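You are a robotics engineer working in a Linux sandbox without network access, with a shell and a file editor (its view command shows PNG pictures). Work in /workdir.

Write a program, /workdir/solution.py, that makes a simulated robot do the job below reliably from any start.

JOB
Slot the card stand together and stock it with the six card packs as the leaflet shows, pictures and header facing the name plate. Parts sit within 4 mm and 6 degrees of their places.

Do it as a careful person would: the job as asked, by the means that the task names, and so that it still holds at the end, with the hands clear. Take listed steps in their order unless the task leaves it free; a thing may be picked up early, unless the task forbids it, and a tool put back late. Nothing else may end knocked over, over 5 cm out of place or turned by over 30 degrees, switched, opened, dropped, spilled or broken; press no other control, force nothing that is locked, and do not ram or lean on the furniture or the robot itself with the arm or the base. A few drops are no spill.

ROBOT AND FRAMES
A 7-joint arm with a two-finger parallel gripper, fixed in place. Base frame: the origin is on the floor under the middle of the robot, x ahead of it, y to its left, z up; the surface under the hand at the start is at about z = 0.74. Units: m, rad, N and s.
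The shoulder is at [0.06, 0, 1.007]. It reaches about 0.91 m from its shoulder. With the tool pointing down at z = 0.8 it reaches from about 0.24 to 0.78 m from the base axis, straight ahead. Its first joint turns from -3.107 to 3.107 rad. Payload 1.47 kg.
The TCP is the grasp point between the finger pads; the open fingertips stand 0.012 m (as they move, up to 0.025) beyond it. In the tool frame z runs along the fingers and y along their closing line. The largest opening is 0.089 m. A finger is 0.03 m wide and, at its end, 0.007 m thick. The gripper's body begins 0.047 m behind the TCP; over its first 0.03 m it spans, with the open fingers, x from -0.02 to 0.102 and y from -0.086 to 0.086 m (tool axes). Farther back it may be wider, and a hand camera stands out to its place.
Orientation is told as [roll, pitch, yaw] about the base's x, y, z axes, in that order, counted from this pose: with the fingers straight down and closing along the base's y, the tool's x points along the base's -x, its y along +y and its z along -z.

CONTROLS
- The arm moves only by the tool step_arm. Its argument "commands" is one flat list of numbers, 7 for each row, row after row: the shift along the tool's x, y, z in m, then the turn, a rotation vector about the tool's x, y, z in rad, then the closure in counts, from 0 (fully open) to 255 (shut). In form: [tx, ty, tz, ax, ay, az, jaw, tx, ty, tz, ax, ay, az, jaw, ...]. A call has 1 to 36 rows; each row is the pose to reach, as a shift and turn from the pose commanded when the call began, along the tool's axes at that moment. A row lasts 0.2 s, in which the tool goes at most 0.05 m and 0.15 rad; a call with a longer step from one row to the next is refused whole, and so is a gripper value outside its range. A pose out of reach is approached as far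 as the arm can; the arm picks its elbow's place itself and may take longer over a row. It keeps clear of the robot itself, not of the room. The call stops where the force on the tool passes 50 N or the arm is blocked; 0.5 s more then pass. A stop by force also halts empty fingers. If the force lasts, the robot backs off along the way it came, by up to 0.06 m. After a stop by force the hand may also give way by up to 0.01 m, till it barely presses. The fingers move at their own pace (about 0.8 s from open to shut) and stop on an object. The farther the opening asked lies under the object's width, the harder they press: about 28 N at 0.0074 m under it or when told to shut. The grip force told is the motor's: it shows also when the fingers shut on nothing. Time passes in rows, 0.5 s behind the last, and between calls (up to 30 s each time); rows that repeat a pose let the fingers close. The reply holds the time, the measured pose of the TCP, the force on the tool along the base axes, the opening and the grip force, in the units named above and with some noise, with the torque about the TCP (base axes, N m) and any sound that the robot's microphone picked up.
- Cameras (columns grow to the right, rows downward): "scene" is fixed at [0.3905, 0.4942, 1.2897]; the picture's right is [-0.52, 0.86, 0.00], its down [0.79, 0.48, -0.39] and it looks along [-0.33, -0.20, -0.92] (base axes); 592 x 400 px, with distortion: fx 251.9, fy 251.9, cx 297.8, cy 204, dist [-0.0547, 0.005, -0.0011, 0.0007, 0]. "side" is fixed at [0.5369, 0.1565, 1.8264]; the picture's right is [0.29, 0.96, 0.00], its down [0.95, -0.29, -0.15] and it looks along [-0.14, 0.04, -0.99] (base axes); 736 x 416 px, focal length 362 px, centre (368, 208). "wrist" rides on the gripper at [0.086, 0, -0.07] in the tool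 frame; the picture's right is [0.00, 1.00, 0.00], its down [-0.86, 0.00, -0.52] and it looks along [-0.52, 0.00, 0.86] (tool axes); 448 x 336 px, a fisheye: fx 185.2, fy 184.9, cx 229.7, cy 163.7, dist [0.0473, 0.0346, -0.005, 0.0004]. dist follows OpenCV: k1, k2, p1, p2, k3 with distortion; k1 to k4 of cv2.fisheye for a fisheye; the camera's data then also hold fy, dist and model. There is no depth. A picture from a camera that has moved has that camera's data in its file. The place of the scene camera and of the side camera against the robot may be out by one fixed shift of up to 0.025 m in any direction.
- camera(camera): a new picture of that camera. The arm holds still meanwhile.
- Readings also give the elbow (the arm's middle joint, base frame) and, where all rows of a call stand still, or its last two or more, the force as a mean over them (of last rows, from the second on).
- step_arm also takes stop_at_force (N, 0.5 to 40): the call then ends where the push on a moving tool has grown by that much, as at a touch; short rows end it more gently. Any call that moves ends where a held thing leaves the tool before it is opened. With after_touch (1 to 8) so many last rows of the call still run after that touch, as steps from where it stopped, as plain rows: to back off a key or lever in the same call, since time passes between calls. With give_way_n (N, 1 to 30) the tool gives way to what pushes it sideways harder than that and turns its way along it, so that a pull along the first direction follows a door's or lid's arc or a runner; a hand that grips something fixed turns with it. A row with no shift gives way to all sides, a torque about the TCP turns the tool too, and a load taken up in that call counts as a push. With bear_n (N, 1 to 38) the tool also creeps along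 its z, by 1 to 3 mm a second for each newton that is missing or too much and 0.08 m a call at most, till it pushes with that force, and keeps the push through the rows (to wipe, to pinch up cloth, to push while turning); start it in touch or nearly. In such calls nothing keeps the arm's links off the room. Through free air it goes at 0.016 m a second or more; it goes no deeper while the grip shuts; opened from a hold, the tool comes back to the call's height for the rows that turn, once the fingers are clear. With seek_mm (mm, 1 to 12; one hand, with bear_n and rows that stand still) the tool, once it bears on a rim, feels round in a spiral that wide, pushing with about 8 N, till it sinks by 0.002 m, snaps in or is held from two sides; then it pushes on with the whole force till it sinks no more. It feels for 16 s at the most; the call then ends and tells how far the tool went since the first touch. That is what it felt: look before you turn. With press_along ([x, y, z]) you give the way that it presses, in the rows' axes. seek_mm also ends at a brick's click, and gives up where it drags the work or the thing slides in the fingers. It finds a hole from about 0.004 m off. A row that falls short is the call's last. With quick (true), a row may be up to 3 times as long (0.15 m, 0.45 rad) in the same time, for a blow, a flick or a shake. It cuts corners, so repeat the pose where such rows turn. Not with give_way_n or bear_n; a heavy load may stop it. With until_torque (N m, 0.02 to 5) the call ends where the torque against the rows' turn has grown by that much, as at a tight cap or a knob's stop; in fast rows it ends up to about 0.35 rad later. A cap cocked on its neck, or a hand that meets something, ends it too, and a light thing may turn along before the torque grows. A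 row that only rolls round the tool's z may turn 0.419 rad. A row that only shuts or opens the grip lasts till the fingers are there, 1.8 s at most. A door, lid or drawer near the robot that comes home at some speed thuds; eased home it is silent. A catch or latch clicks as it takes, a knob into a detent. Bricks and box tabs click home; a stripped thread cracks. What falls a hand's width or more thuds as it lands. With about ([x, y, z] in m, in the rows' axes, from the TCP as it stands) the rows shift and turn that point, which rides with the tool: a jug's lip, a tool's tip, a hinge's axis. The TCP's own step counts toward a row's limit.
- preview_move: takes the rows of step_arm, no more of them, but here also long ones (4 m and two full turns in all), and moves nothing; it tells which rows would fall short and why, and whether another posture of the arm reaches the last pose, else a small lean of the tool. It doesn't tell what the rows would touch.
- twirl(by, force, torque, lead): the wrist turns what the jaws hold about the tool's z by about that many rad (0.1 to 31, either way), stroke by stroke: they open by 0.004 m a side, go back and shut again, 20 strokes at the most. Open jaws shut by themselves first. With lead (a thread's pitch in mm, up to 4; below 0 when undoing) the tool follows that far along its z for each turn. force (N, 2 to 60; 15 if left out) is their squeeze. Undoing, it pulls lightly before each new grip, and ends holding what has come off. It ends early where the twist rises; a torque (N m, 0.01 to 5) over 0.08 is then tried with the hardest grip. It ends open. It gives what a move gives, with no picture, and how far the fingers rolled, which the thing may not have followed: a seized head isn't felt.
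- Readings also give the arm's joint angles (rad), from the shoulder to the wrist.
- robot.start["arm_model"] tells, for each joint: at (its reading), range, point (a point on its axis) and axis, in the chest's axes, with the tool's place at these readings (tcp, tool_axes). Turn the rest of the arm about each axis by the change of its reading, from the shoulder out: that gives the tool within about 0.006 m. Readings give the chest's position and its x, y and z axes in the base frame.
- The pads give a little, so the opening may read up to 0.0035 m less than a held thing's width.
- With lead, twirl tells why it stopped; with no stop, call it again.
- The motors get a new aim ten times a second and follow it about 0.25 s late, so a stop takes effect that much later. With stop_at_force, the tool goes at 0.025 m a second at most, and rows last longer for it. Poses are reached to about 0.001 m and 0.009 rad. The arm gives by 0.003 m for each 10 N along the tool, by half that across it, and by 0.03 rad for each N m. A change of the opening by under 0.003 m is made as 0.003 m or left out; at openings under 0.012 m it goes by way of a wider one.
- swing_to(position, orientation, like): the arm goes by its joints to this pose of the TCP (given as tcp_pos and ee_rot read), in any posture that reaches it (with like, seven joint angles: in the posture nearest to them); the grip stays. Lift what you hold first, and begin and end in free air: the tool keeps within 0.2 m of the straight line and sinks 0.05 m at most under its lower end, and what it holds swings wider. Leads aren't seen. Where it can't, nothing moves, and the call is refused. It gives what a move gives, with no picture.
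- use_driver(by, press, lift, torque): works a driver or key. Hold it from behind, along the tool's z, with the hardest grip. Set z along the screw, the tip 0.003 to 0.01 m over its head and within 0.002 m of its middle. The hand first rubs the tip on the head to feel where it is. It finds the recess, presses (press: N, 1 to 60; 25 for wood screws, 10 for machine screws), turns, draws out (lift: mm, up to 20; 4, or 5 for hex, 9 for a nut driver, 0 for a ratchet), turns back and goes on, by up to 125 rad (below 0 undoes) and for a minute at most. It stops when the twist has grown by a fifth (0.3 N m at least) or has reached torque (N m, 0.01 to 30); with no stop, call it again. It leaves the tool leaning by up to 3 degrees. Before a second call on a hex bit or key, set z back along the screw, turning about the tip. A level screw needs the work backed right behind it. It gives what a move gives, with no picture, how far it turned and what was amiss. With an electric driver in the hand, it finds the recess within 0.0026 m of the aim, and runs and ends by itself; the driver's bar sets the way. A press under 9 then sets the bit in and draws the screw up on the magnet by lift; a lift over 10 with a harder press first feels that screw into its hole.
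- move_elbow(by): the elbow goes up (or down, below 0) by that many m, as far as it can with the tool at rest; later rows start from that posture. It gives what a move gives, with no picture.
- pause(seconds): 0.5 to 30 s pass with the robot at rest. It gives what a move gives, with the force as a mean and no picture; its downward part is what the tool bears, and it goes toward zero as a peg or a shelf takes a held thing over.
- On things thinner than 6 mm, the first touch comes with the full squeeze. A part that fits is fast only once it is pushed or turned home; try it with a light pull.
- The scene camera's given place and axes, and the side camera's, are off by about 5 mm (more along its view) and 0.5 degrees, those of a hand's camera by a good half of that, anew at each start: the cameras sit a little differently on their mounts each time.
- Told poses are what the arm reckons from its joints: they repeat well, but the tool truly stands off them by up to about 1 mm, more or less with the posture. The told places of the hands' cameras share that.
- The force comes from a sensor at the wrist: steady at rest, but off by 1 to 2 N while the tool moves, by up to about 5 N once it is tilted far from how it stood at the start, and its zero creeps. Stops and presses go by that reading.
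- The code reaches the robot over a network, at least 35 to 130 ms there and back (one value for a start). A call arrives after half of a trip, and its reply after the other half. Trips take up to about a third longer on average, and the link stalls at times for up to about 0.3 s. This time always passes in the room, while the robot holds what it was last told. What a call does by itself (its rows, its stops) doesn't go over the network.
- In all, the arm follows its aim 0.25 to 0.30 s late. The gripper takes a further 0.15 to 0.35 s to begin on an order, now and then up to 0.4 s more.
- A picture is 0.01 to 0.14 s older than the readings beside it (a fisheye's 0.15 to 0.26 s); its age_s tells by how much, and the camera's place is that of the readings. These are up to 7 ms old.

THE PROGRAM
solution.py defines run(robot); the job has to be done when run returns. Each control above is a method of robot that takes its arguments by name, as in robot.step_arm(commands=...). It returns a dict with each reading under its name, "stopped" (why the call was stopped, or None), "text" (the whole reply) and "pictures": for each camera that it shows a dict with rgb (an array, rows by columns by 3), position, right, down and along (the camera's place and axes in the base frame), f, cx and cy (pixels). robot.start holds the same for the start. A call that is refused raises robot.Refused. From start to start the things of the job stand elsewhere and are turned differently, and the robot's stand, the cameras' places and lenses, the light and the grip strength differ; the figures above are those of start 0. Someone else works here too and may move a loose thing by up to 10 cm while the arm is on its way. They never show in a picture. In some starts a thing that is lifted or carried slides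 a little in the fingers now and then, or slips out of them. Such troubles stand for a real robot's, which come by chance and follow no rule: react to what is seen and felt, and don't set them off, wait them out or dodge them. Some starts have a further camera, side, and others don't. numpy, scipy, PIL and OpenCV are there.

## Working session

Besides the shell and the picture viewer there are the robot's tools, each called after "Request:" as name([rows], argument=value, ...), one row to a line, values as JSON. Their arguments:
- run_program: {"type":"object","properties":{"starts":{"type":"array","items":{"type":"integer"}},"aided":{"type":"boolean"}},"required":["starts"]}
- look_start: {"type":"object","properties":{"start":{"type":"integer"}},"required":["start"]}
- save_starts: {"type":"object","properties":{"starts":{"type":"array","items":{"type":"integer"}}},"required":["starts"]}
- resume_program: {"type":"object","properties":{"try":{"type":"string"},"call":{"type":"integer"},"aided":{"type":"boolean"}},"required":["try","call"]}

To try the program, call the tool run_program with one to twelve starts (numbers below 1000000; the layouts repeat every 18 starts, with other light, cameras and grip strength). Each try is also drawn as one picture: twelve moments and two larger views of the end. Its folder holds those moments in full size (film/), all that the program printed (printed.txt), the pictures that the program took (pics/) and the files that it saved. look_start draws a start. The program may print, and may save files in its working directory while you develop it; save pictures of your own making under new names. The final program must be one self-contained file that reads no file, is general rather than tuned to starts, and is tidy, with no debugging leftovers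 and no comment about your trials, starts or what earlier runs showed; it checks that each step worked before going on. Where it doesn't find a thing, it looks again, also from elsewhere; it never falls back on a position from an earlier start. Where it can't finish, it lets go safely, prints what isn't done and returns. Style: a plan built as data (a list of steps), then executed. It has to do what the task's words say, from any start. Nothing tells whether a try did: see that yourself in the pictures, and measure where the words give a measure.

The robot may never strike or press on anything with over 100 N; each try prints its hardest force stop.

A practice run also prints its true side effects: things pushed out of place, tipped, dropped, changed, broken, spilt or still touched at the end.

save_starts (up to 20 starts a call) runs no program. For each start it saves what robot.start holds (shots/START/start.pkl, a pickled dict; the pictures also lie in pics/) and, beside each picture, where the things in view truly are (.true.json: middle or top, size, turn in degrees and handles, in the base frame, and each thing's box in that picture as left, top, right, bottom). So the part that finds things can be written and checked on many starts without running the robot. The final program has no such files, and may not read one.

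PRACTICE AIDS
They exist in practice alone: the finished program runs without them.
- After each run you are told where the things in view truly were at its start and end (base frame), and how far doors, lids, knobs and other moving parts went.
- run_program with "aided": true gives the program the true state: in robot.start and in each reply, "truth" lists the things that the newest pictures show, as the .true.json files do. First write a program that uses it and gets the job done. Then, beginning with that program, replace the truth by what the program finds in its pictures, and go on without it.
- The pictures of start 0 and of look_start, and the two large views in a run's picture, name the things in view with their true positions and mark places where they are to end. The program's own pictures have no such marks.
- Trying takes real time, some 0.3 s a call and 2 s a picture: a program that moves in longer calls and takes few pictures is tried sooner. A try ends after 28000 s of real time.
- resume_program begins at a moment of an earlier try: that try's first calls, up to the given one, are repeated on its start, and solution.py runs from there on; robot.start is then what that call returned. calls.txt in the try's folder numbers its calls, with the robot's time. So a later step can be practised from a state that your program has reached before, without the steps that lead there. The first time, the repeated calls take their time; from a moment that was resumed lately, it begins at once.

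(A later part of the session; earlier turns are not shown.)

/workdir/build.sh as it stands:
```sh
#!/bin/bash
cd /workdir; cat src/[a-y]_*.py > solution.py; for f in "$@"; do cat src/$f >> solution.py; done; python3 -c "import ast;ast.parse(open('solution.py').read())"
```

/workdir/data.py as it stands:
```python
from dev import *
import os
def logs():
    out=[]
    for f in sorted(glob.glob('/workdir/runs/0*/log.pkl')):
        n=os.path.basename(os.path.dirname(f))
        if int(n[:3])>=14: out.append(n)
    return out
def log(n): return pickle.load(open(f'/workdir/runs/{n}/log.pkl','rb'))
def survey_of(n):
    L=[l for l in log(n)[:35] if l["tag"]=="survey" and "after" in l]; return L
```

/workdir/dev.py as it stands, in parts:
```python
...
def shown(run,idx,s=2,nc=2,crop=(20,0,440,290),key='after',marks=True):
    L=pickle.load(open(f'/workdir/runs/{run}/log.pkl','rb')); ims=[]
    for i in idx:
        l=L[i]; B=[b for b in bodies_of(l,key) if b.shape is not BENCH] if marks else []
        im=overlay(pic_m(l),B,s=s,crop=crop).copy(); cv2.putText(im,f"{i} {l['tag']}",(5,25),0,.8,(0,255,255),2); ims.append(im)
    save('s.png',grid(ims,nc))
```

Request:
resume_program(try="064_start200", call=128, aided=true)

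```text
start 200: the program ran to its end; ended at 597 s after 127 calls; force stops 0; side effects: none; picture: runs/065_start200/film.png
truly, at the start (base frame, m): stand plinth middle [0.53, 0.276, 0.755], turned -45.0 degrees; stepped side middle [0.365, 0.464, 0.824], turned -135.0 degrees; stepped side middle [0.409, 0.508, 0.824], turned -135.0 degrees; low rail middle [0.269, 0.368, 0.771], turned -45.0 degrees; tall rail middle [0.301, 0.4, 0.788], turned -45.0 degrees; tall rail middle [0.332, 0.431, 0.788], turned -45.0 degrees; header panel middle [0.445, 0.544, 0.814], turned -45.0 degrees; divided shelf middle [0.764, 0.156, 0.772], turned -45.0 degrees; strawberry card pack middle [0.758, -0.031, 0.784], turned 110.0 degrees; strawberry card pack middle [0.731, -0.146, 0.75], turned -157.0 degrees; divided shelf middle [0.802, 0.035, 0.772], turned 145.0 degrees; sunflower card pack middle [0.887, 0.194, 0.784], turned -26.0 degrees; sunflower card pack middle [0.632, -0.038, 0.784], turned -79.0 degrees; divided shelf middle [0.629, 0.375, 0.772], turned -45.0 degrees; rose card pack middle [0.672, 0.148, 0.784], turned -42.0 degrees; rose card pack middle [0.692, 0.035, 0.784], turned 120.0 degrees
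truly, at the end (base frame, m): stand plinth middle [0.53, 0.276, 0.755], turned -45.0 degrees; stepped side middle [0.473, 0.333, 0.825], turned -45.0 degrees; stepped side middle [0.587, 0.218, 0.825], turned -45.0 degrees; low rail middle [0.493, 0.238, 0.786], turned -45.0 degrees; tall rail middle [0.518, 0.263, 0.803], turned -45.0 degrees; tall rail middle [0.542, 0.288, 0.837], turned 135.0 degrees; header panel middle [0.448, 0.547, 0.814], turned -45.0 degrees; divided shelf middle [0.5, 0.131, 0.772], turned 135.0 degrees; strawberry card pack middle [0.758, -0.031, 0.784], turned 110.0 degrees; strawberry card pack middle [0.731, -0.146, 0.75], turned -157.0 degrees; divided shelf middle [0.802, 0.035, 0.772], turned 145.0 degrees; sunflower card pack middle [0.601, 0.107, 0.784], turned 75.0 degrees; sunflower card pack middle [0.632, -0.038, 0.784], turned -79.0 degrees; divided shelf middle [0.629, 0.375, 0.772], turned -45.0 degrees; rose card pack middle [0.288, 0.51, 0.784], turned -135.0 degrees; rose card pack middle [0.692, 0.035, 0.784], turned 120.0 degrees
Not in place: header, shelf, shelf, shelf, rose pack, rose pack, sunflower pack, sunflower pack, strawberry pack, strawberry pack
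move rose pack aside w20 lean 0>0; move shelf aside w4 lean 15>15; move tall rail aside w72 lean 57>45; move tall rail aside w72 lean 35>55; t445 #13 TROUBLE the fingers missed the tall rail tall rail z0.775; lose tall rail; move tall rail aside w72 lean 12>12; move tall rail aside w72 lean 35>55 | worst 0.8
```

```bash
cd /workdir && sed -n 1,80p runs/065_start200/detail.txt | cut -c1-220; python3 - <<'E'
from data import *
shown('065_start200',[8,9,10,11,12,13],2,2)
E
```

```text
  >> 273.0 [] None
** move rose pack aside w20 lean 0>0
0 t302 take rose pack 0.98/95 d[-0.2 0.1 0.0 0.0 0.1 0.1] hand[-0.5 -0.3 1.6] shelf:0.65
  feel False 0.1 -0.2 0.3 0.3 -0.2 -0.1 | 0.0 -0.1 -0.3
1 t307 take rose pack 0.97/88 d[-0.4 -0.4 0.0 0.0 0.3 -0.2] hand[0.3 -1.0 1.6] 
  feel False 0.1 0.0 -0.2 0.3 -0.1 -0.0 | 0.1 0.2 -1.0
2 t326 measure_load rose pack 0.98/87 d[-0.1 0.1 -0.0 0.0 0.1 -0.0] hand[-1.2 0.4 0.3] 
  >> 329.7 ["stopped in row 10: the force on the tool changed by as much as was asked; the commanded pose now lies on the row's line, as far along as the tool got"] stopped in row 10: the force on the tool changed by as 
  feel True -0.4 -0.2 -7.2 0.0 -0.2 0.2 | 0.1 -0.4 0.6
3 t333 put rose pack 0.98/98 d[-0.6 -0.2 0.1 0.0 0.0 0.1] hand[-1.0 0.3 0.5] 
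** move shelf aside w4 lean 15>15
4 t361 take shelf 0.96/99 d[1.1 -0.3 0.1 0.0 -0.1 0.2] hand[0.5 0.2 1.2] 
  feel False 0.2 0.1 -0.4 0.2 -0.1 -0.0 | 0.1 0.3 -0.1
5 t367 take shelf 0.93/68 d[-0.3 -0.8 0.7 -0.0 0.2 -0.0] hand[0.3 0.1 1.4] 
  feel False 0.4 0.2 0.0 0.2 -0.1 -0.0 | 0.0 0.2 -0.8
6 t380 measure_load shelf 0.91/68 d[0.1 -0.1 0.3 -0.0 -0.1 0.1] hand[0.3 -0.4 1.1] 
  feel True 1.4 -0.1 -7.4 -0.0 0.2 -0.1 | -0.1 0.2 0.4
7 t388 put shelf 0.97/95 d[0.5 1.4 0.1 0.0 -0.0 0.0] hand[0.1 -0.2 0.9] 
** move tall rail aside w72 lean 57>45
8 t400 take tall rail 0.96/120 d[-0.0 0.9 0.9 0.0 0.1 0.2] hand[-0.7 -2.6 2.3] 
  feel False -0.3 0.1 0.1 0.1 0.2 0.0 | -0.1 0.0 -0.2
9 t406 take tall rail 0.98/82 d[0.2 0.2 -0.1 -0.0 0.2 0.0] hand[-0.8 -2.5 2.3] 
  feel False 0.1 0.1 -0.2 -0.3 0.0 -0.3 | 0.2 0.0 -0.8
10 t421 measure_load tall rail 0.82/75 d[-0.2 -2.1 0.0 0.0 0.0 -0.1] hand[1.3 0.3 0.9] 
  feel True 0.8 -0.1 -1.2 -0.1 0.1 0.1 | 0.4 0.0 0.7
11 t428 put tall rail 0.98/121 d[0.1 0.1 -0.5 -0.1 0.2 0.0] hand[0.9 0.7 1.5] 
** move tall rail aside w72 lean 35>55
12 t440 take tall rail 0.99/192 d[0.6 -0.0 -0.4 0.1 0.0 -0.1] hand[-1.5 -1.4 1.6] 
  feel False -0.2 0.4 0.1 -0.2 -0.1 0.2 | 0.3 0.3 -0.3
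** t445 #13 TROUBLE the fingers missed the tall rail tall rail z0.775
   at ['attempt', 'install', 'advance', 'shift_part', 'shift_part', 'take']
** lose tall rail
  feel True 3.4 -0.8 3.7 0.2 0.3 -0.2 | 0.3 0.1 -0.3
adjust 3 #16 0.1 1.3 -3.1 0.0 0.1 0.1 rack:0.98 low :0.94 tall:0.88 left:0.87 righ:0.91 head:0.65 plin:0.93 stra:0.95 stra:0.97 sunf:0.96 sunf:0.96 rose:0.98 rose:0.96 shel:0.96 shel:0.95 shel:0.97
  find tall rail True 3 0.99/360 7s [720.  198.9 748.3 -84.3 -36.4  36.5] sound 0.95
adjust 3 #16 0.1 1.3 -3.1 0.0 0.1 0.1 rack:0.98 low :0.92 tall:0.88 left:0.87 righ:0.91 head:0.66 plin:0.95 stra:0.95 stra:0.97 sunf:0.96 sunf:0.96 rose:0.97 rose:0.96 shel:0.96 shel:0.95 shel:0.98 tall:0.99
** move tall rail aside w72 lean 12>12
16 t481 take tall rail 0.97/122 d[-0.2 0.0 -0.2 -0.0 0.0 0.1] hand[0.6 -0.1 0.8] 
  feel False 0.0 0.6 0.0 -0.0 0.1 0.4 | 0.0 0.2 0.0
17 t487 take tall rail 0.95/74 d[-0.5 -0.1 -0.5 0.0 -0.2 -0.0] hand[0.3 0.1 1.6] 
  feel False -0.3 0.4 -0.5 -0.0 0.1 0.4 | 0.2 -0.1 -0.5
18 t492 measure_load tall rail 0.95/74 d[-0.1 0.2 -0.1 0.1 -0.1 0.1] hand[0.1 -0.1 1.6] 
  feel False 0.0 -0.7 -0.2 -0.1 -0.2 -0.1 | 0.1 0.5 -0.5
19 t499 put tall rail 0.97/121 d[0.1 0.1 0.0 -0.1 -0.0 0.1] hand[0.2 0.1 0.9] 
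** move tall rail aside w72 lean 35>55
20 t511 take tall rail 0.99/191 d[1.1 -0.1 -0.7 -0.0 0.1 -0.1] hand[-2.4 -1.2 2.1] plinth:0.47
  feel False -0.5 -0.2 0.3 0.0 0.2 0.0 | -0.2 -0.2 0.1
21 t517 take tall rail 0.99/174 d[0.0 -0.6 0.3 0.1 0.0 0.4] hand[-1.0 -1.9 1.5] 
  feel False -0.7 -0.5 -0.3 0.1 0.1 0.0 | 0.1 0.0 -0.3
22 t541 measure_load tall rail 0.97/176 d[2.0 0.3 0.1 -0.0 0.0 -0.2] hand[0.8 0.8 1.3] 
  feel True 3.7 0.4 -2.6 -0.3 0.0 -0.1 | 0.0 0.4 0.4
23 t548 put tall rail 0.97/163 d[-0.1 0.1 -0.3 -0.1 0.1 -0.1] hand[0.8 -0.3 1.1] 
move tall rail final w5 lean 60>30
24 t565 take tall rail 0.89/140 d[-0.8 0.3 -0.1 0.5 0.4 0.0] hand[1.1 -0.4 0.6] 
  feel False -0.1 -0.2 0.5 -0.3 -0.0 -0.2 | 0.2 0.0 0.0
25 t570 take tall rail 0.92/117 d[-0.5 0.1 -0.1 -0.4 -0.2 -0.2] hand[1.2 -0.9 1.9] rose pack:0.45
  feel False 0.2 -0.2 -0.1 -0.3 -0.0 -0.2 | 0.2 0.4 -0.5
26 t580 measure_load tall rail 0.91/121 d[0.7 -0.1 -5.4 0.2 0.0 -0.0] hand[-1.6 -0.9 1.2] 
  feel True -1.6 -0.3 -2.5 -0.1 0.2 -0.0 | 0.1 0.4 0.9
27 t590 put tall rail 0.94/141 d[0.2 -0.6 0.8 -0.1 0.1 0.0] hand[-1.5 -1.0 0.7] 
  feel False -0.3 0.1 -0.4 -0.1 0.2 -0.1 | -0.2 0.7 0.1
final left side [ 0.1 -0.1 -0.  -0.2  0.4  0.2]
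final right side [-0.3  0.5  0.7 -0.2  0.1 -0.3]
final low rail [-0.3  0.  -0.5 -0.  -0.2  0.2]
final tall rail [ 0.5  0.4  0.2  0.  -0.1  0. ]
final tall rail [  -0.2    0.6    0.8    0.1    0.2 -180. ]
```

View /workdir/v/s.png

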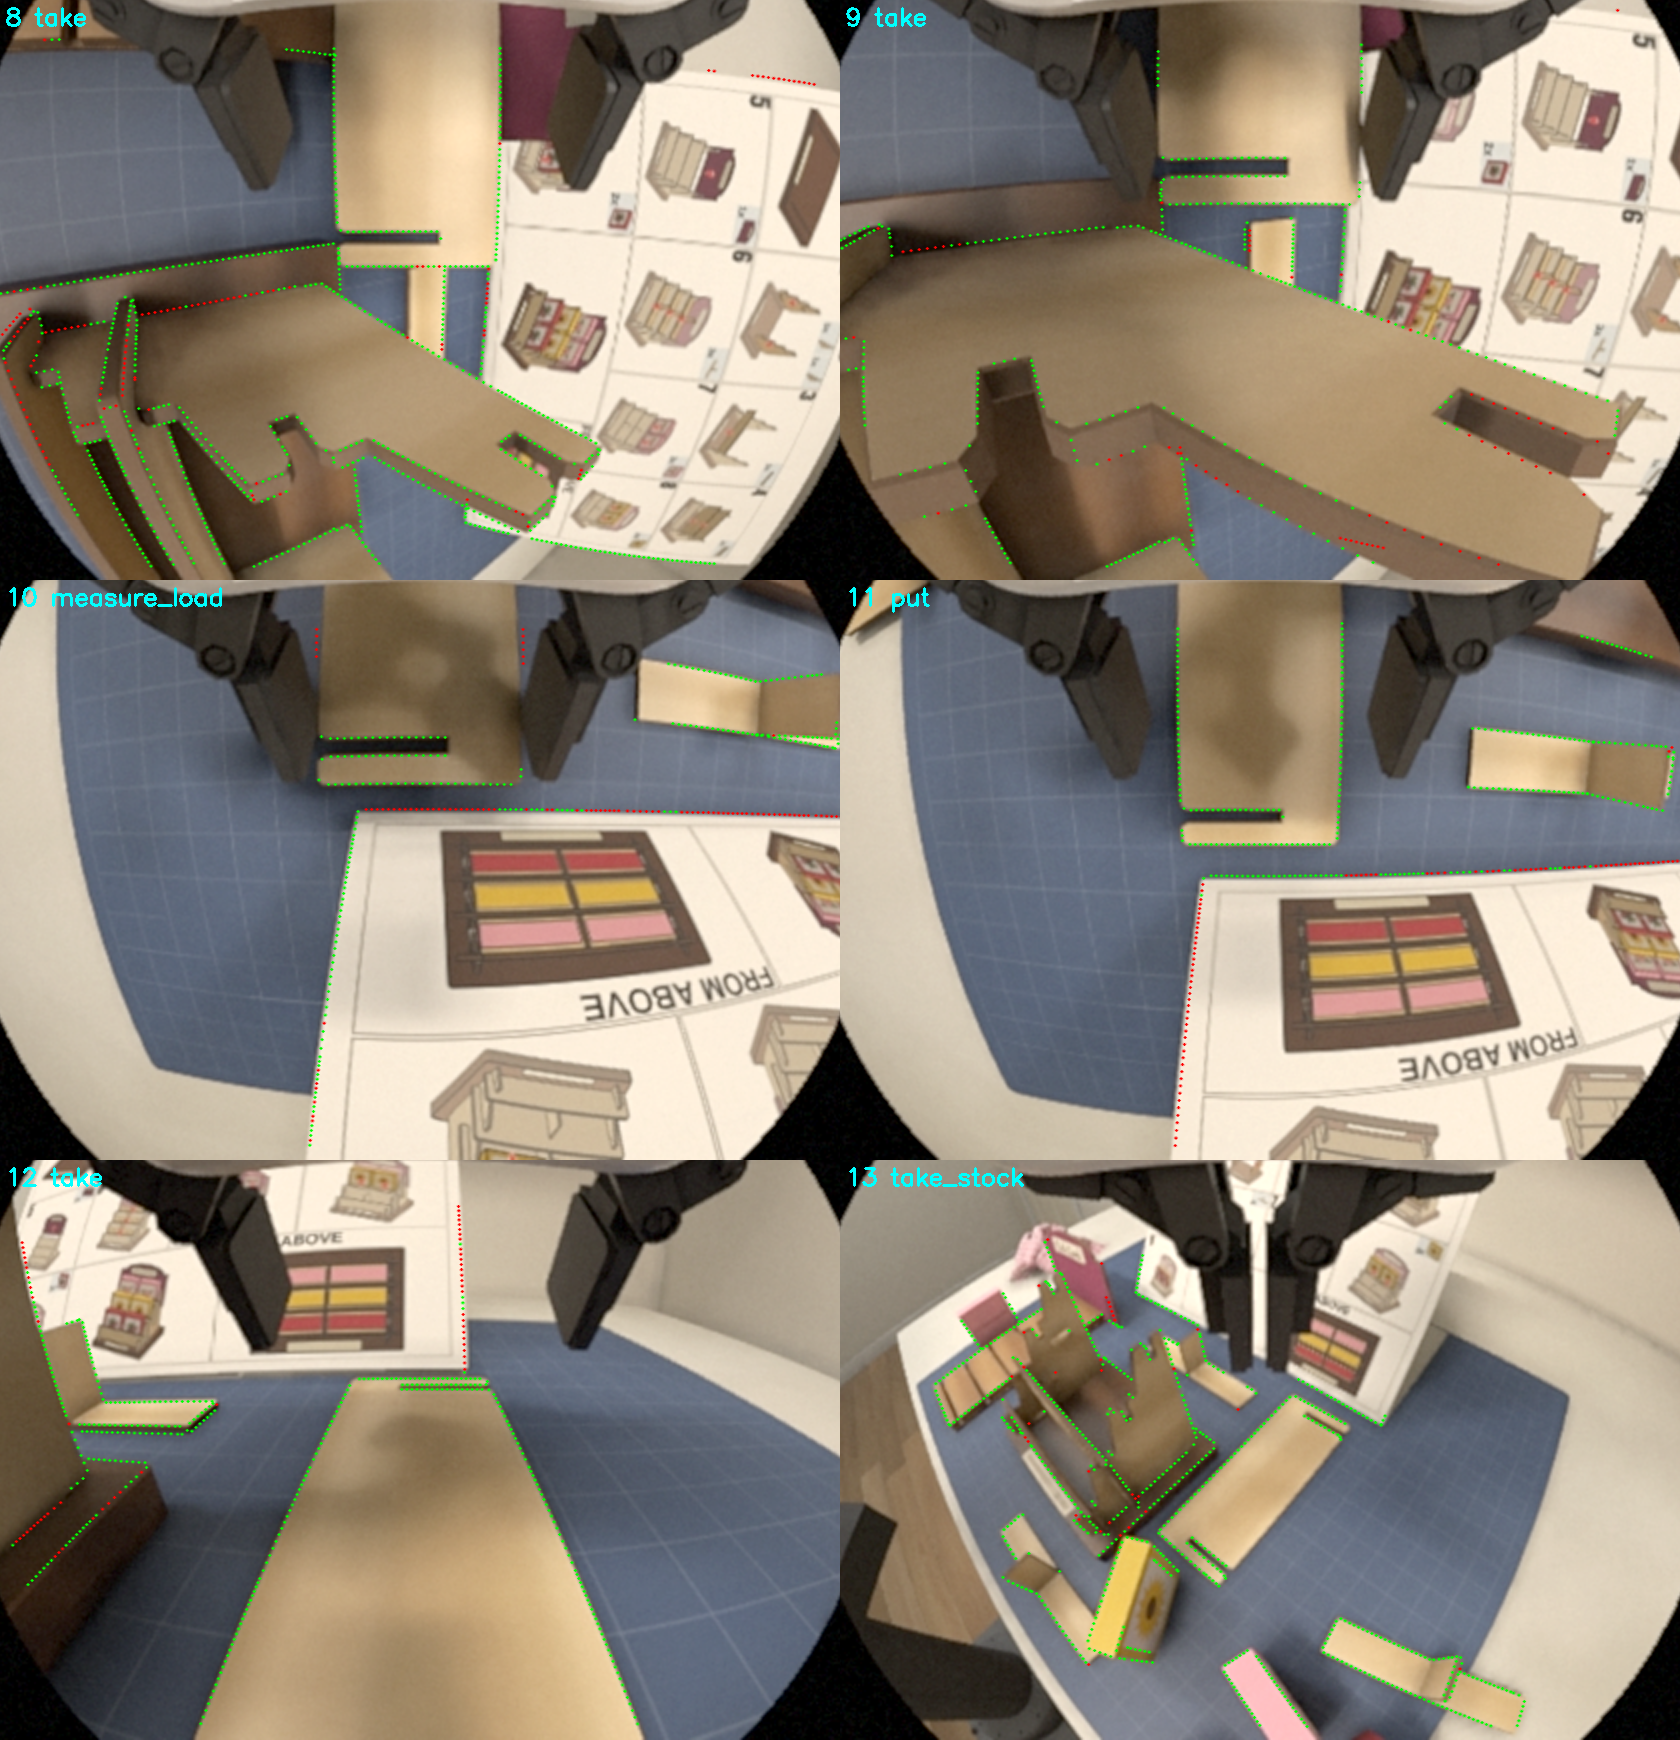

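```bash
cd /workdir && ./build.sh z_dev.py
```

```text
(no output)
```

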